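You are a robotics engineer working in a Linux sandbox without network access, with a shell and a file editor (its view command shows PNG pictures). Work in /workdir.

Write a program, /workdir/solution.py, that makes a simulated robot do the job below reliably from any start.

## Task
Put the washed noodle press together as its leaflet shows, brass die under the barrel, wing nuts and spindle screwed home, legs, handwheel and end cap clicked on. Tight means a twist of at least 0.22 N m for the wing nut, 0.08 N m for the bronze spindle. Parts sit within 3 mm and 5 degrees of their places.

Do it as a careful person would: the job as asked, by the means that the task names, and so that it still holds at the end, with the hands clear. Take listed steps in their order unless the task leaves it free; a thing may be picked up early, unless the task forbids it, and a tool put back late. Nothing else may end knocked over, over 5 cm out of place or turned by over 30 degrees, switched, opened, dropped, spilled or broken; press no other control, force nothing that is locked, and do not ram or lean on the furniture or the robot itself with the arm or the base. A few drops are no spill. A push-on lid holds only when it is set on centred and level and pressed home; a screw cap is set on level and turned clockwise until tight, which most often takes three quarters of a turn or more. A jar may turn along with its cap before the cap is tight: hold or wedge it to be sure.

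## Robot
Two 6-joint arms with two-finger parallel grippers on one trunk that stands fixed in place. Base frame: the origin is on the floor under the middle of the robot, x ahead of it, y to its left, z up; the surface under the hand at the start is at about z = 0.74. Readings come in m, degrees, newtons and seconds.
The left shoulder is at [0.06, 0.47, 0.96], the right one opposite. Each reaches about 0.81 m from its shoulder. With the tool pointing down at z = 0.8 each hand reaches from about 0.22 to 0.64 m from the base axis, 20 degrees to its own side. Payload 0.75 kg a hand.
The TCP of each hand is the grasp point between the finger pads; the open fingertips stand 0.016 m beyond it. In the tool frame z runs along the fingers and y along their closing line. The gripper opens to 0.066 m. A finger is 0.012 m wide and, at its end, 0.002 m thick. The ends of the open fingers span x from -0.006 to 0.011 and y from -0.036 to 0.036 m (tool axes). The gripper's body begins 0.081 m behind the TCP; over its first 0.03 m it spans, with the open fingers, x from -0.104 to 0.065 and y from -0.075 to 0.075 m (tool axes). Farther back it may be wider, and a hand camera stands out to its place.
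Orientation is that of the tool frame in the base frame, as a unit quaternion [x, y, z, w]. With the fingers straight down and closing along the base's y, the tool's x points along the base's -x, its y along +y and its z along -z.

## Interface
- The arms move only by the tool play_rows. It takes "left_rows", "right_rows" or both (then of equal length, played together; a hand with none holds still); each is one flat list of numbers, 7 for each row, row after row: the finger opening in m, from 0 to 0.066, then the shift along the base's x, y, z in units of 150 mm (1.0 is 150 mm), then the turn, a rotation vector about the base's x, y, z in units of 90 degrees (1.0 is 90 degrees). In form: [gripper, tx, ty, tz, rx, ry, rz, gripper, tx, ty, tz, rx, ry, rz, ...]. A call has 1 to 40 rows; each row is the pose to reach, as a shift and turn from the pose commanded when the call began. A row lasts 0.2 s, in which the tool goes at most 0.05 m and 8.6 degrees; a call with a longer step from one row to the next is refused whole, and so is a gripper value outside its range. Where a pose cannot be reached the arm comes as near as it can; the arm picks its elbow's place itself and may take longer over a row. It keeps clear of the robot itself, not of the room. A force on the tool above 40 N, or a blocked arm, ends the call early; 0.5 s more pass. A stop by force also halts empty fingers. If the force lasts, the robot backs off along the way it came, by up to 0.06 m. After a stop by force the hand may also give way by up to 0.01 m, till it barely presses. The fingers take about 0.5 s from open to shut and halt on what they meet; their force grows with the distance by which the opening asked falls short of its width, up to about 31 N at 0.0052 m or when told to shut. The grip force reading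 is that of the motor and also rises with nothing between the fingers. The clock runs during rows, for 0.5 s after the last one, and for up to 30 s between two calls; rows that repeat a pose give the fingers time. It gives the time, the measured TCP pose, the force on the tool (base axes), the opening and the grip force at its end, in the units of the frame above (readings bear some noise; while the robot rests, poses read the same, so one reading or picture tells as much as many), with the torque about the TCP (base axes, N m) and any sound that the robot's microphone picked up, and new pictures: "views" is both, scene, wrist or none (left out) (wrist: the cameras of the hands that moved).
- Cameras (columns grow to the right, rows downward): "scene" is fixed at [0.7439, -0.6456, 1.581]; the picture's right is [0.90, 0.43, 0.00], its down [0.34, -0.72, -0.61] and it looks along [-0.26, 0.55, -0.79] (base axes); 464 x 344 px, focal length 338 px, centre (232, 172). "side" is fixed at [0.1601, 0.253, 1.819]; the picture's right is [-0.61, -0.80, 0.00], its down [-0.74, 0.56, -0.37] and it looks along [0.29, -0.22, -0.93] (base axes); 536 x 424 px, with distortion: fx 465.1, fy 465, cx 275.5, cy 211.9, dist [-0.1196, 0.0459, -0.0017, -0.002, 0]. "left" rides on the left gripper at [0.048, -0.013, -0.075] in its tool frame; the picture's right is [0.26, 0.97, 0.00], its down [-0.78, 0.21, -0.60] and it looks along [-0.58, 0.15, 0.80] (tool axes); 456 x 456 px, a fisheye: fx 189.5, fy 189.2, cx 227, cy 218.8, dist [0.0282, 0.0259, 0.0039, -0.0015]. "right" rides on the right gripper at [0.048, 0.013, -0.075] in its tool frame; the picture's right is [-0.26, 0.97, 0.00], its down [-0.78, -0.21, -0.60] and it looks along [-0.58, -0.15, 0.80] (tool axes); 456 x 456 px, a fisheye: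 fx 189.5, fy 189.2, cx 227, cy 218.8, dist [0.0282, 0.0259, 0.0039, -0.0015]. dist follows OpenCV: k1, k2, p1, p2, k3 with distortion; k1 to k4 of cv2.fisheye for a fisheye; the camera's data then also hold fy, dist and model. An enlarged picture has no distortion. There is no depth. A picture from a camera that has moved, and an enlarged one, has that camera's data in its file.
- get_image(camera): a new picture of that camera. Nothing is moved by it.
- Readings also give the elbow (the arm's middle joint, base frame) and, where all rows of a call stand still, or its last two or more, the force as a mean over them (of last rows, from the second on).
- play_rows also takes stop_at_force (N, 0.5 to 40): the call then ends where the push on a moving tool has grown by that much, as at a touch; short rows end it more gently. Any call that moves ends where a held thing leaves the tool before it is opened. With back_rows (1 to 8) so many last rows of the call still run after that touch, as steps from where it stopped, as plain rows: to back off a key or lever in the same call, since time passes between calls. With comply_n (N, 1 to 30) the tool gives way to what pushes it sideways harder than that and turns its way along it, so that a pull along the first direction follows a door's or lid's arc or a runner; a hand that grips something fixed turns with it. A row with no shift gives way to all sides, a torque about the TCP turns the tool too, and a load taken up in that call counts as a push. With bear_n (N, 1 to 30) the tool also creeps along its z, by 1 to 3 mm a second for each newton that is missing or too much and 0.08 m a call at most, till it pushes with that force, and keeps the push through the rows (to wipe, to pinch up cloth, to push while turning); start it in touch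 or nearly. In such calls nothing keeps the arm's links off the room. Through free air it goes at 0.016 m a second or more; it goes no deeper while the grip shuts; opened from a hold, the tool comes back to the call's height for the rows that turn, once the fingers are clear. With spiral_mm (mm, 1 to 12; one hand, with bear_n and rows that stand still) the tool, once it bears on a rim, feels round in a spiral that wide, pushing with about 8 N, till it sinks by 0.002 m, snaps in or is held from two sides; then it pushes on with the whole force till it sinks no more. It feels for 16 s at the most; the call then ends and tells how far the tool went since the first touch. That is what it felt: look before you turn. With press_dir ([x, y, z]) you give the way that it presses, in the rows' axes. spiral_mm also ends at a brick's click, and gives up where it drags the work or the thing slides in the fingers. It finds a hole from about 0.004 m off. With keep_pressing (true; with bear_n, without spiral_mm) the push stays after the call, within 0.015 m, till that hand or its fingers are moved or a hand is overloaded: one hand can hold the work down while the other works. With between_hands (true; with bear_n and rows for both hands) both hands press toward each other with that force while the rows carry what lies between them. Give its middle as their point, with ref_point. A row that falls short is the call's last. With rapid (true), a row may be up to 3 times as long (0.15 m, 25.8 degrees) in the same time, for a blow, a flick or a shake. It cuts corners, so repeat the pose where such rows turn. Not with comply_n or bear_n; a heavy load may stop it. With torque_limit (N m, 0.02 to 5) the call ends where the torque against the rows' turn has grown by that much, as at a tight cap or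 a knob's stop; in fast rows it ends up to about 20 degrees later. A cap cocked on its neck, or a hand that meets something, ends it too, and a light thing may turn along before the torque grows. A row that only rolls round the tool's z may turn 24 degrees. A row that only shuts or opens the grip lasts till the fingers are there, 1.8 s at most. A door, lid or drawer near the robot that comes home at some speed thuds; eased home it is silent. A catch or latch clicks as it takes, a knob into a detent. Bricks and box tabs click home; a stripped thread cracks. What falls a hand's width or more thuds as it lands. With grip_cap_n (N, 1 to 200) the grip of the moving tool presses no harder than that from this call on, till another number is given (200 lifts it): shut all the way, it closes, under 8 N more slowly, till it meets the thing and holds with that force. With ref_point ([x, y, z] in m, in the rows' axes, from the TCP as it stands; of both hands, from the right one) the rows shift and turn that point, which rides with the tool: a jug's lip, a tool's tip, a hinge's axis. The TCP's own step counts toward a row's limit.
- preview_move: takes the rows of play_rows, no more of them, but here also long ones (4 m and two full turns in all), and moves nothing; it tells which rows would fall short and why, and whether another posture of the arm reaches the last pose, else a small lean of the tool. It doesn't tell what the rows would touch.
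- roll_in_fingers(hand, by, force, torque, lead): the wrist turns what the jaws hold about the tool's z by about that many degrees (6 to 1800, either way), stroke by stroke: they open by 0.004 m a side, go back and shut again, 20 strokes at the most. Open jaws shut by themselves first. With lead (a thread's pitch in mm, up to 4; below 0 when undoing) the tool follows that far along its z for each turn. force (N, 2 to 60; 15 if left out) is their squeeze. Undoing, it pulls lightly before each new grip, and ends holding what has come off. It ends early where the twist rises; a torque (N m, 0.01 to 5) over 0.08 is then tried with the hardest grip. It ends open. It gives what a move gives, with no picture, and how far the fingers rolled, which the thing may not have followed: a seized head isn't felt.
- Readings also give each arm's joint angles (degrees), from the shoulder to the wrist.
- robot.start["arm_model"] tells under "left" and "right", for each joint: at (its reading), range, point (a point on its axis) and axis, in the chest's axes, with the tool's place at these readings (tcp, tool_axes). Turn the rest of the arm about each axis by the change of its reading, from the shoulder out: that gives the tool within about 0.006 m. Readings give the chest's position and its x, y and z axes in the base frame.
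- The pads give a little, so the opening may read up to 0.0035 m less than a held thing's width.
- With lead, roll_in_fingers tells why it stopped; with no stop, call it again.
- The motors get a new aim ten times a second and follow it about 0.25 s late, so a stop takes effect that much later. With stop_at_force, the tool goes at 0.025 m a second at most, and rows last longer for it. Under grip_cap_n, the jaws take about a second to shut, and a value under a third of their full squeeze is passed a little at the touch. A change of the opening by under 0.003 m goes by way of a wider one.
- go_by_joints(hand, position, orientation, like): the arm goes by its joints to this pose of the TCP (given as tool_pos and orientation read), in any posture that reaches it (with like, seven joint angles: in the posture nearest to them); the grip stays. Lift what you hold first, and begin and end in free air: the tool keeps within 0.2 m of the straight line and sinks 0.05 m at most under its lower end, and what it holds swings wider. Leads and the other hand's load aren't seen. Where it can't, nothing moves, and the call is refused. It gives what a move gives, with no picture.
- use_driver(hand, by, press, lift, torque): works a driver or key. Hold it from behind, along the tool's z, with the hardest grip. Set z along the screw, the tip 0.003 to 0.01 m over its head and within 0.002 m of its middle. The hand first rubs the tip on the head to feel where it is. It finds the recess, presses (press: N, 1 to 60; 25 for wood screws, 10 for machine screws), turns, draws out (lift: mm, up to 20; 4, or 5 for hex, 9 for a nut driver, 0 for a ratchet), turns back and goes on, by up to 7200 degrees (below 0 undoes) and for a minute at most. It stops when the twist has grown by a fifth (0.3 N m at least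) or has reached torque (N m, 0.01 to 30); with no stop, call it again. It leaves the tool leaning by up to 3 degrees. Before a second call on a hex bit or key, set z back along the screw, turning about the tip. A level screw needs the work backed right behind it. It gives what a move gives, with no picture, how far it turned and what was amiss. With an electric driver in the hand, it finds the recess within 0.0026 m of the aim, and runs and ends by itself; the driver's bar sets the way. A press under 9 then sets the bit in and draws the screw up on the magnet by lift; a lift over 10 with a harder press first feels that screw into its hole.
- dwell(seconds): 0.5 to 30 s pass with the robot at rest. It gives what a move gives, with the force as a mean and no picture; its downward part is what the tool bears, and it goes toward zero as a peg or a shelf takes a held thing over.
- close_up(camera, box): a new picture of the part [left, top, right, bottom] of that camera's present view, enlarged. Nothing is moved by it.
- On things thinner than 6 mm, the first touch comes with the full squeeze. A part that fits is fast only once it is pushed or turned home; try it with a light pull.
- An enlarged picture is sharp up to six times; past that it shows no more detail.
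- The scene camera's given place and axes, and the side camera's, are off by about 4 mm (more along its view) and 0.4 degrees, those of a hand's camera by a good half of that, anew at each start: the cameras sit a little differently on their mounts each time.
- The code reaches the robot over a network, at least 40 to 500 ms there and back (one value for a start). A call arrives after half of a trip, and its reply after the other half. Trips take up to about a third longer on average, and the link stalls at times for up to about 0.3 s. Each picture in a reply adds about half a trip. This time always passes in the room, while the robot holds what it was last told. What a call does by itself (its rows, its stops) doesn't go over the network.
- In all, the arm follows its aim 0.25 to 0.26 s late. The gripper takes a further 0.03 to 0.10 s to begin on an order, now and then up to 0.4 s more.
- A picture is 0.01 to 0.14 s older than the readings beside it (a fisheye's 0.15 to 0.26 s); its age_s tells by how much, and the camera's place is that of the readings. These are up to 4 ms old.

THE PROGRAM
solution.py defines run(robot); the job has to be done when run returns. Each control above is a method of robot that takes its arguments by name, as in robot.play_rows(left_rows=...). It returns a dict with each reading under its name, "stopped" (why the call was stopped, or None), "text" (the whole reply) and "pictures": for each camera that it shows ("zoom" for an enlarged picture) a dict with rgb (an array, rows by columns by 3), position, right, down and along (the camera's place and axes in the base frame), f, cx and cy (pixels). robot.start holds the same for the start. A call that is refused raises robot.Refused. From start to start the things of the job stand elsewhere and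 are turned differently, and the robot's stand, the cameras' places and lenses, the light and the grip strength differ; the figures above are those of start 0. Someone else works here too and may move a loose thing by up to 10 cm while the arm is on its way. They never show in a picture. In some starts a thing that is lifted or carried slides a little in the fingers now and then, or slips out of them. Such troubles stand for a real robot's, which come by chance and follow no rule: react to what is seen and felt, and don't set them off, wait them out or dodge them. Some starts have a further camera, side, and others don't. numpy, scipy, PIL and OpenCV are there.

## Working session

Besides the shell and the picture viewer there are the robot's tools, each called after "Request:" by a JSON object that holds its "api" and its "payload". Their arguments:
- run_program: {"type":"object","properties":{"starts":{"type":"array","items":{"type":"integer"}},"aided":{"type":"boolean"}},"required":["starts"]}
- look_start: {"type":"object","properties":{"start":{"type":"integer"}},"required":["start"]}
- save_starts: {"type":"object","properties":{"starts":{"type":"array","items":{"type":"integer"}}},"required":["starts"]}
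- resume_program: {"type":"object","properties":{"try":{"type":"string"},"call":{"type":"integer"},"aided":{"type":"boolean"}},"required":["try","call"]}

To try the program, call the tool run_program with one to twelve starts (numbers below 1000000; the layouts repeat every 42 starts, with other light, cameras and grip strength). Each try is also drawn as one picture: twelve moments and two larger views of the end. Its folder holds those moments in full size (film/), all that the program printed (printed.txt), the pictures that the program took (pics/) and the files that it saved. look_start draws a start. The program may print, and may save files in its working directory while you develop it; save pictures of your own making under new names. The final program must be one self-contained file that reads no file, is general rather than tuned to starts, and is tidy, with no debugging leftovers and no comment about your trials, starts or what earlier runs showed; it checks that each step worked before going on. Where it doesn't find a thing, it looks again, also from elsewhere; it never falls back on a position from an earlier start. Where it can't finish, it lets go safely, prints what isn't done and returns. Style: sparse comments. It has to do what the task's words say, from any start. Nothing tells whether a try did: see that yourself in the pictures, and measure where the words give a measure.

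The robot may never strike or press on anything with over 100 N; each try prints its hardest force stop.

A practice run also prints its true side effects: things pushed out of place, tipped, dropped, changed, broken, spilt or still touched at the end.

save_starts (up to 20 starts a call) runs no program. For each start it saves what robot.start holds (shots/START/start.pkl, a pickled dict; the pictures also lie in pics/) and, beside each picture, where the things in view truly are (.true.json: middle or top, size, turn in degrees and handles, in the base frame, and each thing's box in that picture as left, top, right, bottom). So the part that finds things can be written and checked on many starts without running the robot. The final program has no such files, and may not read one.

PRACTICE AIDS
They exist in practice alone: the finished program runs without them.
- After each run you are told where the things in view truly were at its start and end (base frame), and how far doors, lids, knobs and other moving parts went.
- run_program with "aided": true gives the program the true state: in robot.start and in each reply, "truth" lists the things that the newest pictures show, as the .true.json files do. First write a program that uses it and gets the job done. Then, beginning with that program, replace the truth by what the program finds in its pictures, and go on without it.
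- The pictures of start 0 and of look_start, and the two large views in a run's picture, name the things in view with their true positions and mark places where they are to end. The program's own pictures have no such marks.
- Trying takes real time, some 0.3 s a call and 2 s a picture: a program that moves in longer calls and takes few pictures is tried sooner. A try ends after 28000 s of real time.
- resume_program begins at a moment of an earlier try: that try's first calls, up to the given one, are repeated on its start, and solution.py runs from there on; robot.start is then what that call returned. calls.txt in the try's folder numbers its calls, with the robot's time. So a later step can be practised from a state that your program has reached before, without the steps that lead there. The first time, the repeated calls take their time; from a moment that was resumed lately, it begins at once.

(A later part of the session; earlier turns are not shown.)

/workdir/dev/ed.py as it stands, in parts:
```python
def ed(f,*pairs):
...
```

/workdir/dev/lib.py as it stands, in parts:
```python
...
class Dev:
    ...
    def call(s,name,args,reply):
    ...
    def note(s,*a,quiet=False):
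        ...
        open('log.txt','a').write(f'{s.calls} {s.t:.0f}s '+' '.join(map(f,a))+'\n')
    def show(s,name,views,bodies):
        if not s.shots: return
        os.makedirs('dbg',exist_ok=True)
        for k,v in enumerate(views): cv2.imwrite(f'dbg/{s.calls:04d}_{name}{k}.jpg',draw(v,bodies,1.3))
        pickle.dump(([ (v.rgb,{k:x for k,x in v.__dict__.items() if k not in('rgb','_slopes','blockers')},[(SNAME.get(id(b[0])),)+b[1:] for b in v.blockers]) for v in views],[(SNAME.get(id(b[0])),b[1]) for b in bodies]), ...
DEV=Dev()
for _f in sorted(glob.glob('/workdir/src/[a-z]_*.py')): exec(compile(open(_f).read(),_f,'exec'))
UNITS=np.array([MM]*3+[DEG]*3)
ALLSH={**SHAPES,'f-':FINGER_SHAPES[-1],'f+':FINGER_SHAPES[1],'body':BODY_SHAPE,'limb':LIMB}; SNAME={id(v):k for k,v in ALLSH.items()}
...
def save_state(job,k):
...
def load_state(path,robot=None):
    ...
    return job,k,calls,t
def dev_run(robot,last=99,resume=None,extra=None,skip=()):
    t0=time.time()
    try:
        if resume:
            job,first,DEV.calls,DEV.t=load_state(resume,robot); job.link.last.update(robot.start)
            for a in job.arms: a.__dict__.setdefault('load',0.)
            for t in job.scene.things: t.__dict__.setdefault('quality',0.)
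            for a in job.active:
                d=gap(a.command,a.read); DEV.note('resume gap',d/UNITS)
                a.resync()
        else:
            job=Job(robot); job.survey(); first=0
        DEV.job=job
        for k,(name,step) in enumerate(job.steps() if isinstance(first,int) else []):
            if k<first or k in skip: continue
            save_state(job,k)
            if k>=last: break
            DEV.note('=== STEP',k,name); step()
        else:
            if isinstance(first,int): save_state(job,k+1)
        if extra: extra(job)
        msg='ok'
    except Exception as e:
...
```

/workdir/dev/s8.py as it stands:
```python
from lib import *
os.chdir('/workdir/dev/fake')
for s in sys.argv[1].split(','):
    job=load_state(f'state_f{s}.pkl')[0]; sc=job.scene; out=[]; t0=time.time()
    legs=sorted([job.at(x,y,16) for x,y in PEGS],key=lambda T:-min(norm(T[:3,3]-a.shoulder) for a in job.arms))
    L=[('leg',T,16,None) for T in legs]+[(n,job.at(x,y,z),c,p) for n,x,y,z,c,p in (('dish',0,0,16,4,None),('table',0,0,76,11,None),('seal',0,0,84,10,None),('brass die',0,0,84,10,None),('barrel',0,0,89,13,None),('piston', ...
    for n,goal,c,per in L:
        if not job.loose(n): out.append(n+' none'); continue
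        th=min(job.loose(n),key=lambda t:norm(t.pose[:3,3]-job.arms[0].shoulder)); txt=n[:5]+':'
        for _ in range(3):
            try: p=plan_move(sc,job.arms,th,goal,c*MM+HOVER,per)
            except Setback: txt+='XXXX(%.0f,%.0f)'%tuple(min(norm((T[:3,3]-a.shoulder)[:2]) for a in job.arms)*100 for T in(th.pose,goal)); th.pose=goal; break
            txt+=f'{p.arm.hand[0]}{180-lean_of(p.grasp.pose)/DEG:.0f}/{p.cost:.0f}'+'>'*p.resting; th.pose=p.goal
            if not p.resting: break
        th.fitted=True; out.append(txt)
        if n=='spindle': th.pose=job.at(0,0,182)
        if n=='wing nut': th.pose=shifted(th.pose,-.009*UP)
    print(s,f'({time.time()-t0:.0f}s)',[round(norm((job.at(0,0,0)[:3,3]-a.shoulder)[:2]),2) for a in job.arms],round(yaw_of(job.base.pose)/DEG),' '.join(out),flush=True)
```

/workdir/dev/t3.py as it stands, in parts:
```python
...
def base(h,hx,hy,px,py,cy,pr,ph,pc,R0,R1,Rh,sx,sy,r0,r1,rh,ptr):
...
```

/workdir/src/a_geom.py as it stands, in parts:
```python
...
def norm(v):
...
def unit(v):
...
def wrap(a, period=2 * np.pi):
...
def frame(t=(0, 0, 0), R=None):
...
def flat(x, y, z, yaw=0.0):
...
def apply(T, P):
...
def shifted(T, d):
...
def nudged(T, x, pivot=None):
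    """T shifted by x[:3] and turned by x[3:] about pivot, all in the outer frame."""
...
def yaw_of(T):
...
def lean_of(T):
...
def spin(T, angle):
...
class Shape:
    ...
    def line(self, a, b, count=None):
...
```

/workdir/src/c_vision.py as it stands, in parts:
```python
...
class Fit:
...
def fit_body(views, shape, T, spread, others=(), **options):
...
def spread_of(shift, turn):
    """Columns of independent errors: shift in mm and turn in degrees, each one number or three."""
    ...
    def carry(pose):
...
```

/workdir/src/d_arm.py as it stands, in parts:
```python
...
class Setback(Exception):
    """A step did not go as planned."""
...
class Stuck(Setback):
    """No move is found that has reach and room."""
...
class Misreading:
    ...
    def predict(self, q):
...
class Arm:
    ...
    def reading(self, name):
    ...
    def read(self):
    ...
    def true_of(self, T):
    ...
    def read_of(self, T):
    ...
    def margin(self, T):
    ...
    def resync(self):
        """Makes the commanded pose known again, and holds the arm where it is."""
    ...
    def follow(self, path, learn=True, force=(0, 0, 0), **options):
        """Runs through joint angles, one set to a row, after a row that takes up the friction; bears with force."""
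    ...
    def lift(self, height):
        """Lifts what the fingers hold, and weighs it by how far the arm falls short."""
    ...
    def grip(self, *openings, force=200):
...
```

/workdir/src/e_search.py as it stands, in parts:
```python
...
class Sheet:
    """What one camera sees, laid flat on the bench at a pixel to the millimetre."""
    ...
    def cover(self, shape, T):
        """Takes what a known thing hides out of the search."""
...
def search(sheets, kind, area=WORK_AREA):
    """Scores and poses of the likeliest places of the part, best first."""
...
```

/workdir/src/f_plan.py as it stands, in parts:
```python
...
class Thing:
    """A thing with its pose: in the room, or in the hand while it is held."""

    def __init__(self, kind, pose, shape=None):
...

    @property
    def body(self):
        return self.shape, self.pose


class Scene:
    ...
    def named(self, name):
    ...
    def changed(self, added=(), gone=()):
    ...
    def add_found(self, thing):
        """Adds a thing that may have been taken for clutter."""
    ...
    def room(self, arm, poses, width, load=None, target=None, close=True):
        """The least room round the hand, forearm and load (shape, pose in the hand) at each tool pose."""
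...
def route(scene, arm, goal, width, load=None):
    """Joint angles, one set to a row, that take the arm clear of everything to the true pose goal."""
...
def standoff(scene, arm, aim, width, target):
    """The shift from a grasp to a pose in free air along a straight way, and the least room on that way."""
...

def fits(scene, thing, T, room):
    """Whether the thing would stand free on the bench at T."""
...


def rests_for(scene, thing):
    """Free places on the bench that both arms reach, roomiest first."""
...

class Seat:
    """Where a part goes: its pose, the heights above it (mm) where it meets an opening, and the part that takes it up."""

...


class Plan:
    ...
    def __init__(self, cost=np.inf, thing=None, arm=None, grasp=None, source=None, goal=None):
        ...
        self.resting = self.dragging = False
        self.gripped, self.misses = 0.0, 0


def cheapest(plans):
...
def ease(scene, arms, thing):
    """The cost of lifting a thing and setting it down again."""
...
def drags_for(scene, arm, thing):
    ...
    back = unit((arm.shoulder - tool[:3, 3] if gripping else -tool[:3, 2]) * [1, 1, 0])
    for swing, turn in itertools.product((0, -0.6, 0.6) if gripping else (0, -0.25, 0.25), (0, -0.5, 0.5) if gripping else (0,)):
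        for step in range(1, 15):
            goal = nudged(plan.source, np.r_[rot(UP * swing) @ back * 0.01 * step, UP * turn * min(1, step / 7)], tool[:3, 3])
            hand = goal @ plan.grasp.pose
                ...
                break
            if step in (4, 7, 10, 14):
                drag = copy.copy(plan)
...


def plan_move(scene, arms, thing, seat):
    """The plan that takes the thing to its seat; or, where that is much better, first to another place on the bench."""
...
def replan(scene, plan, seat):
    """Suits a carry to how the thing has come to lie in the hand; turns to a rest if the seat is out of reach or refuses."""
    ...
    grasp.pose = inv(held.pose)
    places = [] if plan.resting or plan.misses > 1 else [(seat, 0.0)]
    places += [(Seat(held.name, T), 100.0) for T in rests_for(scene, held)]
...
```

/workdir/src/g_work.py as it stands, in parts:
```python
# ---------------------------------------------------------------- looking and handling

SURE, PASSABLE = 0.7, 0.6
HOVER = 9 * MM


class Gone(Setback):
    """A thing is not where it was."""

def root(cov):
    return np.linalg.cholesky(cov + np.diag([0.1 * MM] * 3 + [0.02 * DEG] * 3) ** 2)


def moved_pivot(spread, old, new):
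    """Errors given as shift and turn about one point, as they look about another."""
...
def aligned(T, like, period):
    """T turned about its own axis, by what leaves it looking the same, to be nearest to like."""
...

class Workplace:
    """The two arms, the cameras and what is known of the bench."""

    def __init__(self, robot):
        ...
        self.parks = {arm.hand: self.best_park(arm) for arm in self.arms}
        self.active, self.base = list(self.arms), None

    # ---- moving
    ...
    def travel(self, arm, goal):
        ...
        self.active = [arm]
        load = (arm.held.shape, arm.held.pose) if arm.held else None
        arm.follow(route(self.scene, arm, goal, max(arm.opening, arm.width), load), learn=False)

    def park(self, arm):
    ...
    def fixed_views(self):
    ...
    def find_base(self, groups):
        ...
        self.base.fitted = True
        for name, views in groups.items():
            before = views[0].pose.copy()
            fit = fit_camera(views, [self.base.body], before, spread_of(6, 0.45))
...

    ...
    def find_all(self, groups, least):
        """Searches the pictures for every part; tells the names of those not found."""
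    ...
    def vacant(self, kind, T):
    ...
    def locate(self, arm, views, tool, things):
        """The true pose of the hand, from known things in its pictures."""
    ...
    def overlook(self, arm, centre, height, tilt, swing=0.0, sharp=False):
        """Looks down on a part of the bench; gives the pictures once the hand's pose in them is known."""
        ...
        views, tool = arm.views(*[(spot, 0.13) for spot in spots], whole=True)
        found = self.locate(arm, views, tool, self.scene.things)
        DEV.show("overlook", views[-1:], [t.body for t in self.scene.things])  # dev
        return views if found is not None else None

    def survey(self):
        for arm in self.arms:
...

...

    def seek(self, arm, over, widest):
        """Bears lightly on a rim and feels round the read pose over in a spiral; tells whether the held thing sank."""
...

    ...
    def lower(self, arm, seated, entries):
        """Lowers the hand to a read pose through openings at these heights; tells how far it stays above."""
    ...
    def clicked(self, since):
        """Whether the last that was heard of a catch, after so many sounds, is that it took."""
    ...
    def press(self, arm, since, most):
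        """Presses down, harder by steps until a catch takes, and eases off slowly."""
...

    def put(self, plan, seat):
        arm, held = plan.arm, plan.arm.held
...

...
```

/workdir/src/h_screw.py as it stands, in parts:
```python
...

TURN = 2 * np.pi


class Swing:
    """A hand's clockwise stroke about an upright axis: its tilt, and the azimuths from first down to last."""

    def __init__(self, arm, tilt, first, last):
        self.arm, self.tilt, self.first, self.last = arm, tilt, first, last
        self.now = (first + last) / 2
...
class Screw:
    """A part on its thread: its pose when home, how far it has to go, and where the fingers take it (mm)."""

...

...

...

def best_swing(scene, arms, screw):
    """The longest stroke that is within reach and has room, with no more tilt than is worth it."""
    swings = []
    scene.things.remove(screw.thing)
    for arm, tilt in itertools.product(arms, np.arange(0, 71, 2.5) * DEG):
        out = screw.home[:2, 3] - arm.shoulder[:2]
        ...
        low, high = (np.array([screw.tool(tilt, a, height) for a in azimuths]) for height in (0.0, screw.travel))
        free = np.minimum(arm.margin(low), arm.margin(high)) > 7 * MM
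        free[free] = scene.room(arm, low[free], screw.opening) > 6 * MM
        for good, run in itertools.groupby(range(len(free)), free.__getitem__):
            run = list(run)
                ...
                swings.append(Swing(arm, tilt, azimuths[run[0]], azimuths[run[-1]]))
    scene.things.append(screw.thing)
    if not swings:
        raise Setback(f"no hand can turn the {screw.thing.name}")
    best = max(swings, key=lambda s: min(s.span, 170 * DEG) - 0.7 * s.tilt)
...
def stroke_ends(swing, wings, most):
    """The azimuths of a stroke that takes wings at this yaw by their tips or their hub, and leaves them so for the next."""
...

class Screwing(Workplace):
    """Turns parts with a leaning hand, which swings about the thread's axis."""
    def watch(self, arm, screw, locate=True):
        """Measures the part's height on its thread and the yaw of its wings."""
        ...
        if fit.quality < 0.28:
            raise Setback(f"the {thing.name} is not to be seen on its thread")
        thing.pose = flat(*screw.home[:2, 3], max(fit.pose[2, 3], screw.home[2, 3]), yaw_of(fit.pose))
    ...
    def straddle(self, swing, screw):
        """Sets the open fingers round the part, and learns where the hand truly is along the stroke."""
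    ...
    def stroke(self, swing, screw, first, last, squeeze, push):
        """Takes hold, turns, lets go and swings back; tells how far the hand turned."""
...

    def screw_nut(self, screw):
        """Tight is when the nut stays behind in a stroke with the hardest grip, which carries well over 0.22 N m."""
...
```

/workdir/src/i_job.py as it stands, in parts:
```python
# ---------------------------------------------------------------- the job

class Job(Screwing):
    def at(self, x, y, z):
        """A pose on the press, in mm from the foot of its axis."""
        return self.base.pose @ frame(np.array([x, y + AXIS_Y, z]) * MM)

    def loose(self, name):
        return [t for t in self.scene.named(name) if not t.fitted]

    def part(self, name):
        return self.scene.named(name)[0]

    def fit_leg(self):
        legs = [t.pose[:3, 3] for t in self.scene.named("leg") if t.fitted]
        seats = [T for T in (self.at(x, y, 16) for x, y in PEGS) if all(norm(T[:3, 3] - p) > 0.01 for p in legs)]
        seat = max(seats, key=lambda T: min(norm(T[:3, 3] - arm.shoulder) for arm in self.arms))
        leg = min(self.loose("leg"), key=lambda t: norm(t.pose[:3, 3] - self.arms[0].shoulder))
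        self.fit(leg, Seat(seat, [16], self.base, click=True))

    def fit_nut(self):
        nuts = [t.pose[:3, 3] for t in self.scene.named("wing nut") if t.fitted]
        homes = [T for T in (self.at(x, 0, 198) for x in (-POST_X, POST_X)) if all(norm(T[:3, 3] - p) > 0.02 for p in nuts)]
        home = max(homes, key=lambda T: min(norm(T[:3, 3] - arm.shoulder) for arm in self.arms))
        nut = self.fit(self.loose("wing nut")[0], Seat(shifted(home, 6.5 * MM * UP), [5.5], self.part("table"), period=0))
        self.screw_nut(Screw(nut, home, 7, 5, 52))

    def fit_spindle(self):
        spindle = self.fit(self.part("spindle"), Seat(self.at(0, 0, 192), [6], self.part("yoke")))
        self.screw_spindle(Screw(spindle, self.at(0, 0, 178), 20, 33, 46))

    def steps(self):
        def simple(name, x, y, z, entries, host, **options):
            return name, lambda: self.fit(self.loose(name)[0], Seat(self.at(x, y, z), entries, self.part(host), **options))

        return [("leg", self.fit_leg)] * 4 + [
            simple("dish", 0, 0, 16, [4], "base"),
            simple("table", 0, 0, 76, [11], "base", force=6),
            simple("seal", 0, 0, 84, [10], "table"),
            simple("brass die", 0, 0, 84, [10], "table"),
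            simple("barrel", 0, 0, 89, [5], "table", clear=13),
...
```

```bash
cd /workdir/dev; cat > /tmp/e1.py <<'E'
from ed import ed
ed('f_plan.py',
"(0, -0.5, 0.5) if gripping else (0,)):\n        for step in range(1, 15):","(0, -0.06, 0.06) if gripping else (0,)):\n        for step in range(1, 13):",
"UP * turn * min(1, step / 7)]","UP * turn * step]","if step in (4, 7, 10, 14):","if step in (4, 6, 9, 12):",
"self.gripped, self.misses = 0.0, 0","self.gripped, self.tries = 0.0, 0","plan.misses > 1","plan.tries > 1",
'''def fits(scene, thing, T, room):''','''def free_height(scene, arm, heights):
    """The first of these rises of the hand at which it and its load are clear of everything, or the last within reach."""
    poses = np.array([shifted(arm.true_of(arm.read), h * UP) for h in heights])
    poses = poses[:max(1, np.minimum.accumulate(arm.margin(poses) > -2 * MM).sum())]
    clear = scene.room(arm, poses, arm.width, arm.held.body, close=False) > 8 * MM
    return heights[clear.argmax() if clear.any() else len(poses) - 1]


def fits(scene, thing, T, room):''')
ed('g_work.py',
('SURE, PASSABLE','def root(cov)'),'''SURE, PASSABLE = 0.7, 0.6
TOURS = (((0.4, 0.36), (0.62, 0.3), (0.42, 0.1), (0.42, -0.1), (0.62, -0.28), (0.4, -0.34)), ((0.5, -0.4), (0.5, -0.15), (0.5, 0.15), (0.5, 0.43)))


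''',
'# ---------------------------------------------------------------- looking and handling','# ---------------------------------------------------------------- looking',
('class Seat:','class Workplace:'),'''def upright(T):
    return flat(*T[:3, 3], yaw_of(T))


''',
'        self.active, self.base = list(self.arms), None\n','        self.active, self.base, self.carry, self.lost = list(self.arms), None, None, None\n',
'''        load = (arm.held.shape, arm.held.pose) if arm.held else None
        arm.follow(route(self.scene, arm, goal, max(arm.opening, arm.width), load), learn=False)''',
'''        arm.follow(route(self.scene, arm, goal, max(arm.opening, arm.width), arm.held and arm.held.body), learn=False)''',
'''        for name, views in groups.items():
            before''','''        for name in groups.keys() & self.fixed.keys():
            views = groups[name]
            before''',
'''        found = self.locate(arm, views, tool, self.scene.things)
''','''        found = self.locate(arm, views, tool, self.scene.things) if self.base else tool
''',
('    def survey(self):',''),'''    def tour(self, spots):
        looks = [self.overlook(self.arms[y < 0], np.array([x, y, BENCH]), 0.22, 0.0, sharp=True) for x, y in spots]
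        return [views for views in looks if views]

    def survey(self):
        """Finds the base and the parts, and learns how the arms misread their poses."""
        for arm in self.arms:
            arm.resync()
        groups = self.fixed_views()
        spots = [(0.44, 0.08), (0.44, -0.08), (0.4, 0.2)]
        while not self.find_base(groups):
            if not spots:
                raise Setback("the press base is not to be seen")
            groups["hand"] = self.tour([spots.pop(0)])[0]
        groups = list(groups.values())
        missing = self.find_all(groups, SURE)
        DEV.note("missing", missing)  # dev
        axis = self.base.pose[:3, 3]
        for arm in self.arms:
            side = 1 if arm.hand == "left" else -1
            for centre, height, tilt, swing in ((axis + [-0.08, side * 0.08, 0], 0.22, 12, 0), (axis + [-0.07, side * 0.07, 0], 0.18, 32, 25 * side),
                                                (np.array([0.42, side * 0.24, BENCH]), 0.2, 12, -25 * side)):
                with contextlib.suppress(Stuck):
                    self.overlook(arm, centre, height, tilt * DEG, swing * DEG)
        if missing:
            groups += self.tour(TOURS[0])
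            if self.find_all(groups, SURE):
                self.find_all(groups, PASSABLE)

    def nearest_arm(self, point):
        return min(self.arms, key=lambda arm: norm(arm.shoulder - point) - 0.1 * (arm in self.active))

    def inspect(self, arm, thing, pose):
        """Fits a thing's edges near a pose, in a fresh picture."""
        views, tool = arm.views((apply(pose, thing.shape.middle), thing.shape.radius + 0.03), whole=True)
        self.locate(arm, views, tool, [t for t in self.scene.things if t.fitted and t is not thing])
        fit = fit_body(views[:1], thing.shape, pose, spread_of([1.5, 1.5, 3], [4, 4, 4 * bool(thing.kind.period)]), self.scene.covers(thing))
        DEV.note("inspect", thing.name, fit.quality, fit.count, gap(pose, fit.pose) / UNITS)  # dev
        DEV.show("inspect", views[:1], [(thing.shape, fit.pose)])  # dev
        return fit

    def search_in(self, groups, thing, area, least):
        """Searches pictures for a thing that is not in the scene; tells whether it was found and put there."""
        sheets, kind = [Sheet(views) for views in groups if views], copy.copy(thing.kind)
        if thing.pose is not None:
            kind.rests = BENCH
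        for sheet, other in itertools.product(sheets, self.scene.things):
            sheet.cover(*other.body)
        for score, T in search(sheets, kind, area) if sheets else ():
            DEV.note("searched", kind.name, score, T[:2, 3], yaw_of(T) / DEG)  # dev
            if score > least and self.vacant(kind, T):
                if thing.pose is not None and norm(T[:3, 3] - thing.pose[:3, 3]) < 8 * MM:
                    thing.faintest -= 0.06
                thing.pose, thing.fitted = T, False
                self.scene.add_found(thing)
                return True
        return False

    def search_near(self, thing):
        centre = thing.pose[:3, 3]
        views = self.overlook(self.nearest_arm(centre), centre, 0.2, 0.0, sharp=True)
        area = np.clip(centre[:2] + [[-0.15], [0.15]], *(WORK_AREA + [[-0.04], [0.06]]))
        return self.search_in([views], thing, area, SURE)

    def search_widely(self, thing):
        if self.search_in(self.fixed_views().values(), thing, WORK_AREA, SURE):
            return True
        return any(self.search_in(self.tour(spots), thing, WORK_AREA, PASSABLE) for spots in TOURS)

    def lose(self, thing):
        """Notes that a thing has to be looked for, beginning where it was last."""
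        if self.carry and self.carry.thing is thing:
            arm = self.carry.arm
            thing.pose = arm.true_of(arm.read) @ thing.pose
            self.carry, arm.held, arm.load = None, None, 0.0
        else:
            self.scene.things.remove(thing)
        self.lost = thing


# ---------------------------------------------------------------- handling

class Handling(Workplace):
    """Takes things, and sets them down or into their seats."""

    def sight(self, arm, thing, doubt):
        """Measures where a thing stands from the hand; gives the hand's true pose."""
        centre = apply(thing.pose, thing.shape.middle)
        views, tool = arm.views((centre, thing.shape.radius + 0.022))
        own = spread_of([doubt, doubt, 0.3], [0, 0, doubt * 0.03 / thing.kind.size * bool(thing.kind.period)])
        hand = moved_pivot(1.2 * root(arm.misreading.predict(arm.angles)[1]), tool[:3, 3], centre)
        fit = fit_body(views, thing.shape, thing.pose, root(own @ own.T + hand @ hand.T), self.scene.covers(thing), most=70)
        DEV.note("sight", thing.name, fit.quality, fit.count, gap(thing.pose, fit.pose) / UNITS)  # dev
        DEV.show("sight", views, [(thing.shape, fit.pose)])  # dev
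        if fit.quality < thing.faintest:
            self.lose(thing)
            raise Setback("it is not where it was")
        pose = flat(*fit.pose[:2, 3], thing.pose[2, 3], yaw_of(fit.pose))
        true = pose @ inv(fit.pose) @ tool
        cov = moved_pivot(root(fit.cov + own @ own.T + np.diag([2 * MM, 2 * MM, 0.3 * MM, 0, 0, 3 * DEG]) ** 2), centre, tool[:3, 3])
        arm.misreading.add(arm.angles, gap(arm.read, true), cov @ cov.T)
        thing.pose = pose
        return true

    def steer(self, arm, tool, aim):
        """The read pose that brings the hand from its true pose now, tool, to aim."""
        return arm.read_of(nudged(aim, gap(tool, arm.true_of(arm.read))))

    def reach_for(self, plan):
        """Sets the open fingers at the grasp and closes them; gives the read pose that they were aimed at."""
        arm, grasp, thing = plan.arm, plan.grasp, plan.thing
        turn = yaw_of(inv(thing.pose) @ plan.source)
        away = standoff(self.scene, arm, plan.source @ grasp.pose, grasp.opening, thing)[0]
        arm.opening = grasp.opening
        self.travel(arm, shifted(plan.source @ grasp.pose, away))
        tool = self.sight(arm, thing, 4)
        aim = spin(thing.pose, turn) @ grasp.pose
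        arm.line(self.steer(arm, tool, shifted(aim, 0.85 * away)), self.steer(arm, tool, shifted(aim, 3 * MM * UP)))
        tool = self.sight(arm, thing, 1)
        aim = self.steer(arm, tool, spin(thing.pose, turn) @ grasp.pose)
        for _ in range(3):
            arm.line(aim)
            DEV.note("at grasp", gap(aim, arm.read) / UNITS)  # dev
            if norm(gap(aim, arm.read)[:3]) < 2 * MM:
                break
        if grasp.force:
            arm.grip(min(grasp.opening, grasp.width + 5 * MM), 0.0, force=grasp.force)
            plan.gripped = arm.width
            DEV.note("width", arm.width / MM, arm.reading("gripper_force"))  # dev
            if not max(grasp.width - 4.5 * MM, 1 * MM) < arm.width < grasp.width + 3 * MM:
                arm.grip(grasp.opening)
                self.withdraw(arm, thing)
                self.lose(thing)
                raise Setback("the fingers missed it")
        return aim

    def drag(self, plan):
        arm, thing, tool = plan.arm, plan.thing, plan.source @ plan.grasp.pose
        self.reach_for(plan)
        pull = gap(tool, plan.goal @ plan.grasp.pose)
        try:
            arm.line(nudged(arm.read, pull), pace=4 * MM, learn=False)
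            thing.pose = nudged(thing.pose, pull, tool[:3, 3])
            arm.grip(plan.grasp.opening)
            self.withdraw(arm, thing)
        finally:
            self.lose(thing)

    def take(self, plan):
        arm, grasp, thing = plan.arm, plan.grasp, plan.thing
        aim = self.reach_for(plan)
        miss = plan.source[:3, :3].T @ gap(aim, arm.read)[:3]
        closing = grasp.pose[:3, 1]
        thing.pose, thing.quality = inv(shifted(grasp.pose, miss - closing * (miss @ closing))), 0.0
        self.scene.things.remove(thing)
        arm.held, self.carry = thing, plan
        arm.lift(free_height(self.scene, arm, np.arange(0.03, 0.081, 0.005)))
        DEV.note("load", arm.load)  # dev
        views, tool = arm.views((apply(arm.true_of(arm.read) @ thing.pose, thing.shape.middle), thing.shape.radius + 0.02))
        self.feel(arm, views, tool, 2.0)

    def check_hold(self):
        if self.carry and self.carry.arm.width < 0.5 * self.carry.gripped:
            self.lose(self.carry.thing)
            raise Setback("it has slipped out of the fingers")

    def feel(self, arm, views, tool, doubt):
        """Measures how the held thing lies in the hand, seeking farther down if it has slid; tells whether it was seen."""
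        self.check_hold()
        held, covers = arm.held, self.scene.covers()
        turn = np.kron(np.eye(2), tool[:3, :3])

        def fit_from(T, doubt):
            spread = turn @ spread_of([doubt, 0.4 * doubt, doubt], [0.5 * doubt, 1.5 * doubt, 0.5 * doubt])
            spread = moved_pivot(spread, tool[:3, 3], apply(T, held.shape.middle))
            if held.kind.period:
                spread = np.c_[spread, np.r_[0, 0, 0, T[:3, 2]] * doubt * (0.7 if held.kind.large else 3) * DEG]
            return fit_body(views, held.shape, T, spread, covers, most=50)

        T = tool @ held.pose
        fit = fit_from(T, doubt)
        if fit.quality < max(0.52, held.quality - 0.12):
            slides = np.arange(0, min(held.shape.high[2], 0.036), 7 * MM)
            starts = [nudged(T, np.r_[-slide * T[:3, 2], pitch * DEG * tool[:3, 1]], tool[:3, 3]) for slide in slides for pitch in (0, -9, 9)]
            other = max((fit_from(start, 2.5) for start in starts), key=lambda f: f.quality * min(f.count, 0.7 * fit.count + 1))
            DEV.note("sought", fit.quality, other.quality, other.count, gap(T, other.pose) / UNITS)  # dev
            fit = other if other.quality > fit.quality + 0.07 else fit
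        pose = inv(tool) @ (fit.pose if held.kind.period else aligned(fit.pose, T, 0))
        DEV.note("feel", fit.quality, fit.count, gap(held.pose, pose) / UNITS)  # dev
        DEV.show("feel", views, [(held.shape, fit.pose)])  # dev
        if fit.quality < held.faintest - 0.04:
            return False
        held.pose, held.quality = pose, fit.quality
        return True

    def measure(self, arm, seat, doubt):
        """The hand's true pose by the seat, with the held thing and the seat measured in the same pictures."""
        held = arm.held
        centre = (apply(arm.true_of(arm.read) @ held.pose, held.shape.middle) + seat.pose[:3, 3] + UP * seat.clear) / 2
        views, tool = arm.views((centre, held.shape.radius + 0.03), whole=True)
        if not self.feel(arm, views[:1], tool, doubt) and seat.host:
            raise Setback("it is not to be made out in the fingers")
        for view in views:
            view.blockers.append((held.shape, tool @ held.pose, 1 * MM))
        located = self.locate(arm, views, tool, [t for t in self.scene.things if t.fitted or not seat.host])
        true = tool if located is None else located
        if seat.host:
            host, loose = self.scene.named(seat.host)[0], 4 if located is None else 1
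            fit = fit_body(views[:1], host.shape, host.pose, spread_of([0.6, 0.6, 0.3], 0) * loose, self.scene.covers(host))
            DEV.note("host", fit.quality, fit.count, gap(host.pose, fit.pose)[:3] / MM)  # dev
            if fit.quality > 0.4:
                true = shifted(true, host.pose[:3, 3] - fit.pose[:3, 3])
            elif located is None:
                raise Setback("the press is not to be made out from here")
        DEV.show("measure", views, [t.body for t in self.scene.things] + [(held.shape, true @ held.pose)])  # dev
        return true

@@KEEP@@    def workable(self, plan, seat):
        """Whether the hand has reach and room at the goal, with the thing as it lies in the fingers."""
        tools = np.array([shifted(plan.goal, h * UP) @ inv(plan.thing.pose) for h in (0, seat.rise)])
        return plan.arm.margin(tools).min() + self.scene.daring > 0 and self.scene.room(plan.arm, tools[0], plan.grasp.release)[0] > -2.5 * MM

    def put(self, plan, seat):
        """Brings the held thing into a seat, and makes sure of that while it is still held."""
        arm, held, goal, since = plan.arm, plan.thing, plan.goal, len(self.link.sounds)
        self.travel(arm, shifted(goal, (seat.rise + 5 * MM) * UP) @ inv(held.pose))
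        for k in range(5):
            tool = self.measure(arm, seat, 0.7 if k else 1.5)
            if not self.workable(plan, seat):
                raise Setback("it has slid in the fingers")
            aim, miss = goal @ inv(held.pose), gap(tool @ held.pose, goal)
            DEV.note("hover", miss / UNITS)  # dev
            if k == 4 or k and norm(miss[:2]) < 2 * MM and norm(miss[3:]) < 2 * DEG:
                break
            arm.line(self.steer(arm, tool, shifted(aim, seat.rise * UP)))
        seated = self.steer(arm, tool, aim)
        for k in range(3):
            arm.line(shifted(seated, UP * (seat.clear + (4 - k) * MM)))
            DEV.note("above", gap(seated, arm.read) / UNITS)  # dev
            if norm(gap(seated, arm.read)[:2]) < 0.6 * MM:
                break
        left = self.lower(arm, seated, seat.entries)
        if seat.force and left < 0.012:
            self.press(arm, since, seat.force)
        DEV.note("inside", left / MM, self.clicked(since))  # dev
        if seat.host:
            tool = self.measure(arm, seat, 1.0)
            miss = gap(goal, tool @ held.pose)
            DEV.note("seen at", miss / UNITS)  # dev
            inside = miss[2] < np.clip(0.6 * min(seat.entries, default=0), 2.8 * MM, 4.5 * MM) and norm(miss[:2]) < 3.5 * MM
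            if not (self.clicked(since) if seat.click else inside):
                raise Setback("it did not go in")

    def let_go(self, plan):
        arm, thing = plan.arm, plan.thing
        self.carry, arm.held, arm.load, thing.pose = None, None, 0.0, plan.goal
        self.scene.things.append(thing)
        arm.grip(plan.grasp.release)
        self.withdraw(arm, thing)

    def withdraw(self, arm, thing):
        away = standoff(self.scene, arm, arm.true_of(arm.read), arm.opening, thing)[0]
        arm.line(shifted(arm.read, away), learn=False)

    def regain(self):
        """Gets the working hand clear after a setback, and finds out whether it still has its load."""
        self.link.call("dwell", seconds=0.8)
        with contextlib.suppress(Setback):
            self.check_hold()
        for arm in self.active:
            if arm.held:
                arm.line(shifted(arm.read, free_height(self.scene, arm, np.arange(0, 0.081, 0.005)) * UP), pace=3 * MM, learn=False)
                continue
            if arm.opening < 2 * MM:
                arm.grip(min(arm.width + 0.014, OPEN))
            with self.scene.changed([self.lost] if self.lost and self.lost.pose[2, 3] < BENCH + 0.015 else []):
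                if self.scene.room(arm, arm.true_of(arm.read), arm.opening, close=False)[0] < 0.01:
                    self.withdraw(arm, self.lost)

    def look_at(self, thing, pose):
        """Goes where the hand's camera has a free view of a pose, and fits the thing there."""
        arm = self.nearest_arm(pose[:3, 3])
        out = unit((pose[:3, 3] - arm.shoulder) * [1, 1, 0])
        self.overlook(arm, pose[:3, 3] - 0.05 * out, pose[2, 3] - BENCH + thing.shape.high[2] + 0.06, 25 * DEG)
        return self.inspect(arm, thing, pose)

    def strayed(self, thing):
        """Whether a thing that is not seen in its seat turns up on the bench."""
        self.scene.things.remove(thing)
        try:
            return self.search_near(thing) or self.search_in(self.fixed_views().values(), thing, WORK_AREA, SURE)
        finally:
            if thing not in self.scene.things:
                self.scene.things.append(thing)

    def confirm(self, arm, seat, thing):
        """Looks whether a thing that was let go sits in its seat."""
        def astray(fit):
            off = gap(thing.pose, fit.pose)
            return norm(off[:2]) > 3.5 * MM or abs(off[2]) > 3.5 * MM or norm(off[3:5]) > 7 * DEG

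        fit = self.inspect(arm, thing, thing.pose)
        if fit.quality < thing.faintest or astray(fit):
            fit = self.look_at(thing, thing.pose)
        if fit.quality < thing.faintest - 0.05 and self.strayed(thing):
            raise Setback("it has fallen out of its seat")
        if fit.quality > thing.faintest and astray(fit) and not seat.click:
            thing.pose = upright(fit.pose)
            raise Setback("it sits askew")

    def refind(self, seat):
        """Looks for the lost part, also in its seat."""
        thing = self.lost or Thing(KINDS[seat.name], None)
        if thing.pose is None or not self.search_near(thing):
            for pose in () if thing.pose is None else (thing.pose, aligned(seat.pose, thing.pose, seat.period)):
                if norm(pose[:2, 3] - thing.pose[:2, 3]) < 0.03 and lean_of(pose) < 0.1 * DEG:
                    fit = self.look_at(thing, pose)
                    if fit.quality > thing.faintest + 0.08:
                        thing.pose = flat(*fit.pose[:2, 3], pose[2, 3], yaw_of(fit.pose))
                        self.scene.things.append(thing)
                        break
            else:
                if not self.search_widely(thing):
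                    raise Setback("it is not to be found")
        self.lost = None

    def loose(self, name):
        return [t for t in self.scene.named(name) if not t.fitted]

    def advance(self, seat):
        """Moves a part once: into its seat, or to a better place on the bench."""
        if self.lost or not (self.carry or self.loose(seat.name)):
            self.refind(seat)
        if not self.carry:
            plan = cheapest(plan_move(self.scene, self.arms, thing, seat) for thing in ([seat.meant] if seat.meant else self.loose(seat.name)))
            if not np.isfinite(plan.cost):
                raise Stuck("no hand can take it to its place")
            DEV.note("PLAN", seat.name, plan.arm.hand, plan.cost, "drag" if plan.dragging else "rest" if plan.resting else "seat", "tilt", 180 - lean_of(plan.grasp.pose) / DEG, plan.source[:2, 3], plan.goal[:2, 3])  # dev
            if plan.dragging:
                return self.drag(plan)
            self.take(plan)
        plan, since = self.carry, len(self.link.sounds)
        self.set_down(seat)
        if plan.resting:
            return None
        if seat.host:
            if seat.click and not self.clicked(since):
                raise Setback("its catch has come open")
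            self.confirm(plan.arm, seat, plan.thing)
        plan.thing.fitted, seat.part = bool(seat.host), plan.thing
        return None

    def set_down(self, seat):
        plan = self.carry

        def place():
            return Seat(seat.name, plan.goal) if plan.resting else seat

        if plan.tries > 1 or not self.workable(plan, place()):
            replan(self.scene, plan, seat)
            DEV.note("REPLAN", plan.resting, plan.goal[:2, 3])  # dev
        plan.tries += 1
        self.put(plan, place())
        self.let_go(plan)
''')
old=open('/workdir/bak/src_b/g_work.py').read()
ed('g_work.py','@@KEEP@@',old[old.index('    def seek(self'):old.index('    def put(self, plan, seat)')])
ed('h_screw.py',
'TURN = 2 * np.pi\n','''TURN = 2 * np.pi
# How far a part goes down its thread, the height of the fingertips on it and their opening (mm).
THREADS = {"wing nut": (7.5, 5, 52), "spindle": (15.3, 33, 46)}


class Unseen(Setback):
    """A part is not seen on its thread."""
''',
('    """A part on its thread: its pose','    @property\n    def height'),'''    """A part on its thread."""

    def __init__(self, seat):
        travel, self.tip, opening = THREADS[seat.name]
        self.thing, self.travel, self.opening = seat.part, travel * MM, opening * MM
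        self.home = shifted(seat.pose, -self.travel * UP)

''',
'    swings = []\n    scene.things.remove(screw.thing)\n','    swings = []\n',
'        free[free] = scene.room(arm, low[free], screw.opening) > 6 * MM\n','        with scene.changed(gone=[screw.thing]):\n            free[free] = scene.room(arm, low[free], screw.opening) > 6 * MM\n',
'    scene.things.append(screw.thing)\n','',
'arm.margin(high)) > 7 * MM','arm.margin(high)) + scene.daring > 7 * MM',
'raise Setback(f"no hand can turn the {screw.thing.name}")','raise Stuck("no hand can turn it")',
'class Screwing(Workplace):','class Screwing(Handling):',
'raise Setback(f"the {thing.name} is not to be seen on its thread")','raise Unseen("it is not to be seen on its thread")',
('    def screw_nut(self, screw):',''),'''    def turn_nut(self, swing, screw):
        """Tight is when the nut stays behind in a stroke with the hardest grip, which carries well over 0.22 N m."""
        nut, turned, idle, near = screw.thing, 0.0, 0, False
        for count in range(120):
            wings, near = yaw_of(nut.pose), near or screw.height < 1.8 * MM
            ends = stroke_ends(swing, wings, 64 * DEG if near else np.pi)
            turn = self.stroke(swing, screw, *ends, 200 if near else 20, 3.0 * (turned < TURN))
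            self.watch(swing.arm, screw, count % 6 == 5)
            gain = wrap(wings - yaw_of(nut.pose) - turn / 2, np.pi) + turn / 2
            turned += gain
            DEV.note("gain", gain / DEG, turned / TURN, near)  # dev
            idle = idle + 1 if abs(gain) < 12 * DEG and turn > 27 * DEG else 0
            if idle > 1 and not near:
                idle, near = 0, True
            if idle > 1 and screw.height < 2.8 * MM:
                return True
            if idle > 5 or turned > 4 * TURN and screw.height > screw.travel - 0.5 * MM:
                break
        return False

    def turn_spindle(self, swing, screw):
        """Tight is when it sinks no more and the fingers slide on its knob, which takes well over 0.08 N m."""
        turned, idle = 0.0, 0
        while turned < 12 * TURN and idle < 5:
            height = screw.height
            for _ in range(int(TURN / swing.span / 2) + 1):
                turned += self.stroke(swing, screw, swing.first, swing.last, 15 + 4 * idle, 3.0 * (height > screw.travel - 2 * MM))
            self.watch(swing.arm, screw)
            DEV.note("turned", turned / TURN, idle)  # dev
            idle = idle + 1 if screw.height > height - 0.7 * MM else 0
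            if idle and height < 2 * MM:
                return True
        return False

    def screw_home(self, seat):
        screw = Screw(seat)
        swing = best_swing(self.scene, self.arms, screw)
        DEV.note("SWING", swing.arm.hand, swing.tilt / DEG, swing.span / DEG)  # dev
        try:
            self.straddle(swing, screw)
        except Unseen:
            self.regain()
            if self.strayed(screw.thing):
                seat.part = None
            raise
        tight = (self.turn_nut if screw.thing.kind.period else self.turn_spindle)(swing, screw)
        self.withdraw(swing.arm, screw.thing)
        if not tight:
            if screw.height > screw.travel - 1.5 * MM:
                screw.thing.fitted, seat.part = False, None
            raise Setback("it does not get tight")
''')
open('/workdir/src/i_job.py','w').write('''

# ---------------------------------------------------------------- the job

class Job(Screwing):
    """The leaflet's steps."""

    def __init__(self, robot):
        super().__init__(robot)
        self.todo, self.shut_in = [], []

    def seats(self):
        def at(x, y, z):
            return self.base.pose @ frame(np.array([x, y + AXIS_Y, z]) * MM)

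        def far_first(poses):
            return sorted(poses, key=lambda T: -min(norm(T[:3, 3] - arm.shoulder) for arm in self.arms))

        return [
            *(Seat("leg", T, [16], "base", click=True) for T in far_first(at(x, y, 16) for x, y in PEGS)),
            Seat("dish", at(0, 0, 16), [4], "base"),
            Seat("table", at(0, 0, 76), [11], "base", force=6),
            Seat("seal", at(0, 0, 84), [10], "table"),
            Seat("brass die", at(0, 0, 84), [10], "table"),
            Seat("barrel", at(0, 0, 89), [5], "table", clear=13),
            Seat("piston", at(0, 0, 102), [57], "barrel"),
            Seat("lid", at(0, 0, 152), [26, 7], "piston"),
            Seat("yoke", at(0, 0, 184), [26], "table"),
            *(Seat("wing nut", T, [4.5], "table", any_way_round=True) for T in far_first(at(x, 0, 205.5) for x in (-POST_X, POST_X))),
            Seat("spindle", at(0, 0, 197.3), [], "yoke", clear=1),
            Seat("handwheel", at(0, 0, 230), [29], "spindle", click=True),
            Seat("end cap", at(0, 0, 247), [12], "spindle", click=True),
            Seat("black die", at(-RING_X, RING_Y - AXIS_Y, 16), [5], "base"),
            Seat("white die", at(RING_X, RING_Y - AXIS_Y, 16), [5], "base"),
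        ]

    def look_ahead(self):
        """Notes the parts that the growing press will shut in, and brings forward a die whose ring it will."""
        built, used = [], []
        for seat in list(self.todo):
            placed = Thing(KINDS[seat.name], seat.pose)
            thing = next((t for t in self.loose(seat.name) if t not in used), None)
            if thing and len(built) > 5:
                with self.scene.changed(gone=used):
                    free = ease(self.scene, self.arms, thing)
                with self.scene.changed(built, used):
                    if ease(self.scene, self.arms, thing) > free + 25:
                        self.shut_in.append((thing, list(built)))
                    if seat.host == "base" and not np.isfinite(ease(self.scene, self.arms, placed)):
                        print(f"The press will bar the way to the ring of the {seat.name}, so that die goes in first.")
                        self.todo.remove(seat)
                        self.todo.insert(0, seat)
            built.append(placed)
            used.append(thing)
        DEV.note("shut in", [t.name for t, _ in self.shut_in], [s.name for s in self.todo[:3]])  # dev

    def make_way(self):
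        """Moves parts that would get shut in to where they can be taken later."""
        for thing, built in list(self.shut_in):
            if thing.fitted or not np.isfinite(ease(self.scene, self.arms, thing)):
                continue
            with self.scene.changed(built, [thing]):
                rests = sorted(((ease(self.scene, self.arms, Thing(thing.kind, T)), T) for T in rests_for(self.scene, thing)), key=lambda r: r[0])
            for seat in (Seat(thing.name, T) for cost, T in rests[:6] if np.isfinite(cost)):
                plan = plan_move(self.scene, self.arms, thing, seat)
                if plan.cost < 35 and not plan.resting:
                    seat.meant = thing
                    self.complete(seat)
                    self.shut_in.remove((thing, built))
                    break

    def complete(self, seat):
        """Works at a seat until its part is in place; after a setback it goes on from how things then stand."""
        upset, self.scene.daring = False, 0.0
        for _ in range(14):
            try:
                if upset:
                    upset = False
                    self.regain()
                if not seat.part:
                    self.advance(seat)
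                if seat.part and seat.host and seat.name in THREADS:
                    self.screw_home(seat)
                if seat.part:
                    return
            except (Setback, np.linalg.LinAlgError) as trouble:
                print(f"{seat.name}: {trouble}")
                DEV.trouble(trouble)  # dev
                upset = True
                if isinstance(trouble, Stuck):
                    self.scene.daring = min(self.scene.daring + 1.5 * MM, 3 * MM)
        raise Setback(f"the {seat.name} could not be put in place")

    def assemble(self):
        if not self.todo:  # dev
            pass  # dev
        self.survey()
        self.todo = self.seats()
        self.look_ahead()
        self.work()

    def work(self):
        while self.todo:
            DEV.step(self)  # dev
            if self.scene.named("table") == self.loose("table"):
                self.make_way()
            self.complete(self.todo[0])
            self.todo.pop(0)

    def stand_down(self):
        """Sets down what is still held and takes both hands away."""
        for _ in range(3):
            try:
                if self.todo:
                    self.regain()
                if self.carry:
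                    self.carry.tries = 2
                    self.set_down(Seat(self.carry.thing.name, self.carry.goal))
                for arm in self.arms:
                    self.park(arm)
                return
            except Setback as trouble:
                print(f"while standing down: {trouble}")
                self.scene.daring = 3 * MM
        if self.carry:
            arm = self.carry.arm
            with contextlib.suppress(Setback):
                arm.line(shifted(arm.read, UP * (BENCH - (arm.read @ arm.held.pose)[2, 3])), learn=False, stop_at_force=15)
            with contextlib.suppress(Setback):
                self.let_go(self.carry)


def run(robot):
    job = Job(robot)
    try:
        job.assemble()
        print("The press is assembled.")
    except Setback as trouble:
        print(f"Stopped: {trouble}. Not done: {', '.join(seat.name for seat in job.todo) or 'everything'}.")
    job.stand_down()
'''.replace('''        if not self.todo:  # dev
            pass  # dev
''',''))
ed('/workdir/dev/lib.py',
"    def show(s,name,views,bodies):","""    last=99; skip=()
    def trouble(s,e):
        tb=traceback.extract_tb(e.__traceback__); s.note('TROUBLE',repr(e)[:90],'<'.join(f.name for f in tb[::-1][:4]))
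    def step(s,job):
        k=19-len(job.todo)
        while k in s.skip: job.todo.pop(0); k+=1
        save_state(job,k)
        if k>=s.last: raise Done()
        s.note('=== STEP',k,job.todo[0].name)
    def show(s,name,views,bodies):""",
"DEV=Dev()\n","DEV=Dev()\nclass Done(Exception): pass\n",
('def dev_run(',''),'''def dev_run(robot,last=99,resume=None,extra=None,skip=()):
    t0=time.time(); DEV.last,DEV.skip=last,skip; msg='ok'
    try:
        if resume:
            job,first,DEV.calls,DEV.t=load_state(resume,robot); job.link.last.update(robot.start)
            for a in job.active: a.resync()
            if extra: extra(job)
            job.work()
        else:
            job=Job(robot); job.assemble()
        save_state(job,19); job.stand_down()
    except Done: msg='done'
    except Exception as e:
        DEV.note('FAIL',traceback.format_exc()); msg='FAIL '+repr(e)[:100]
        if isinstance(e,Setback): job.stand_down()
    print(msg,f'calls {DEV.calls} t {DEV.t:.0f} real {time.time()-t0:.0f} cpu {time.process_time():.0f}')
''')
open('/workdir/dev/s8.py','w').write('''from lib import *
os.chdir('/workdir/dev/fake')
def upgrade(job):
    job.scene.__dict__.setdefault('daring',0.)
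    for k,v in dict(carry=None,lost=None,todo=[],shut_in=[]).items(): job.__dict__.setdefault(k,v)
    for t in job.scene.things: t.__dict__.setdefault('faintest',t.kind.faintest if t.kind else 0); t.__dict__.setdefault('quality',0.)
    for a in job.arms: a.__dict__.setdefault('load',0.)
    return job
def dry(job,seat,out):
    txt=seat.name[:5]+('' if seat.host else '*')+':'; th=None
    for _ in range(4):
        L=[seat.meant] if seat.meant else job.loose(seat.name)
        if not L: out.append(seat.name+' none'); return
        p=cheapest(plan_move(job.scene,job.arms,t,seat) for t in L)
        if not np.isfinite(p.cost): th=L[0]; txt+='XXXX(%.0f,%.0f)'%tuple(min(norm((T[:3,3]-a.shoulder)[:2]) for a in job.arms)*100 for T in(th.pose,seat.pose)); th.pose=seat.pose; break
        th=p.thing; txt+=f'{p.arm.hand[0]}{180-lean_of(p.grasp.pose)/DEG:.0f}/{p.cost:.0f}'+'>'*p.resting+'~'*p.dragging; th.pose=p.goal
        if not p.resting and not p.dragging: break
    th.fitted=bool(seat.host); seat.part=th
    if seat.host and seat.name in THREADS:
        sc=Screw(seat)
        try: w=best_swing(job.scene,job.arms,sc); txt+=f'@{w.span/DEG:.0f}'
        except Stuck: txt+='@XXXX'
        th.pose=sc.home
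    out.append(txt)
if __name__=='__main__':
  for s in sys.argv[1].split(','):
    job=upgrade(load_state(f'state_f{s}.pkl')[0]); out=[]; t0=time.time()
    job.todo=job.seats(); job.look_ahead(); t1=time.time()-t0; job.complete=lambda seat:dry(job,seat,out); DEV.step=lambda j:0
    job.work()
    print(s,f'({t1:.0f}+{time.time()-t0:.0f}s)',[t.name for t,_ in job.shut_in],' '.join(o for o in out if 'XX' in o or '*' in o or '~' in o or int(re.findall(r'/(\\d+)',o+'/99')[0])>=int(os.environ.get('C',20))),flush=True)
''')
E
PYTHONPATH=. python3 /tmp/e1.py; export OMP_NUM_THREADS=1; (python3 s8.py 8,9,10,11,5,0,1,2,3,4 > /tmp/a.txt 2>&1 &  python3 s8.py 13,14,17,18,15,16,19,6,7,12 > /tmp/b.txt 2>&1; wait); cat /tmp/a.txt /tmp/b.txt
```

```text
8 (6+36s) [] table:l0/28>l50/10 seal:l40/20 yoke:XXXX(71,63) wing :r30/29>l35/11@93 wing :r35/22@136
9 (5+46s) [] table:l30/59~XXXX(59,63)
10 (6+42s) [] table:XXXX(69,68) yoke:r45/25
The press will bar the way to the ring of the black die, so that die goes in first.
The press will bar the way to the ring of the white die, so that die goes in first.
11 (6+23s) [] 
5 (7+80s) [] table:l0/29>l50/11 yoke:r35/43>l30/7 wing :r0/23>l45/8@86
0 (5+25s) [] yoke:r50/20
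1 (6+26s) [] 
2 (6+55s) [] table:l0/27>l50/10 yoke:r55/22 wing :r55/21@116
3 (6+39s) [] yoke:r50/20
4 (7+25s) [] table:l0/28>l50/10
13 (7+55s) [] wing *:r30/26 table:l0/39>l60/22 yoke:r35/20
14 (5+52s) [] table:XXXX(61,72) seal:r55/33 brass:l55/21 yoke:XXXX(64,72) wing :r25/26>l50/10@75
17 (6+41s) [] white*:r40/9
18 (8+35s) [] table:l10/30~l45/13
15 (6+38s) [] yoke:r55/28 end c:r55/27
16 (6+47s) [] yoke:r40/32>l20/7 wing :r5/21>l20/5@150
19 (6+46s) [] yoke:r35/29>l25/7 end c:r10/24>l20/8 white:r55/23
6 (6+24s) [] 
7 (6+34s) [] table:l0/29>l50/10
12 (6+27s) [] 
```

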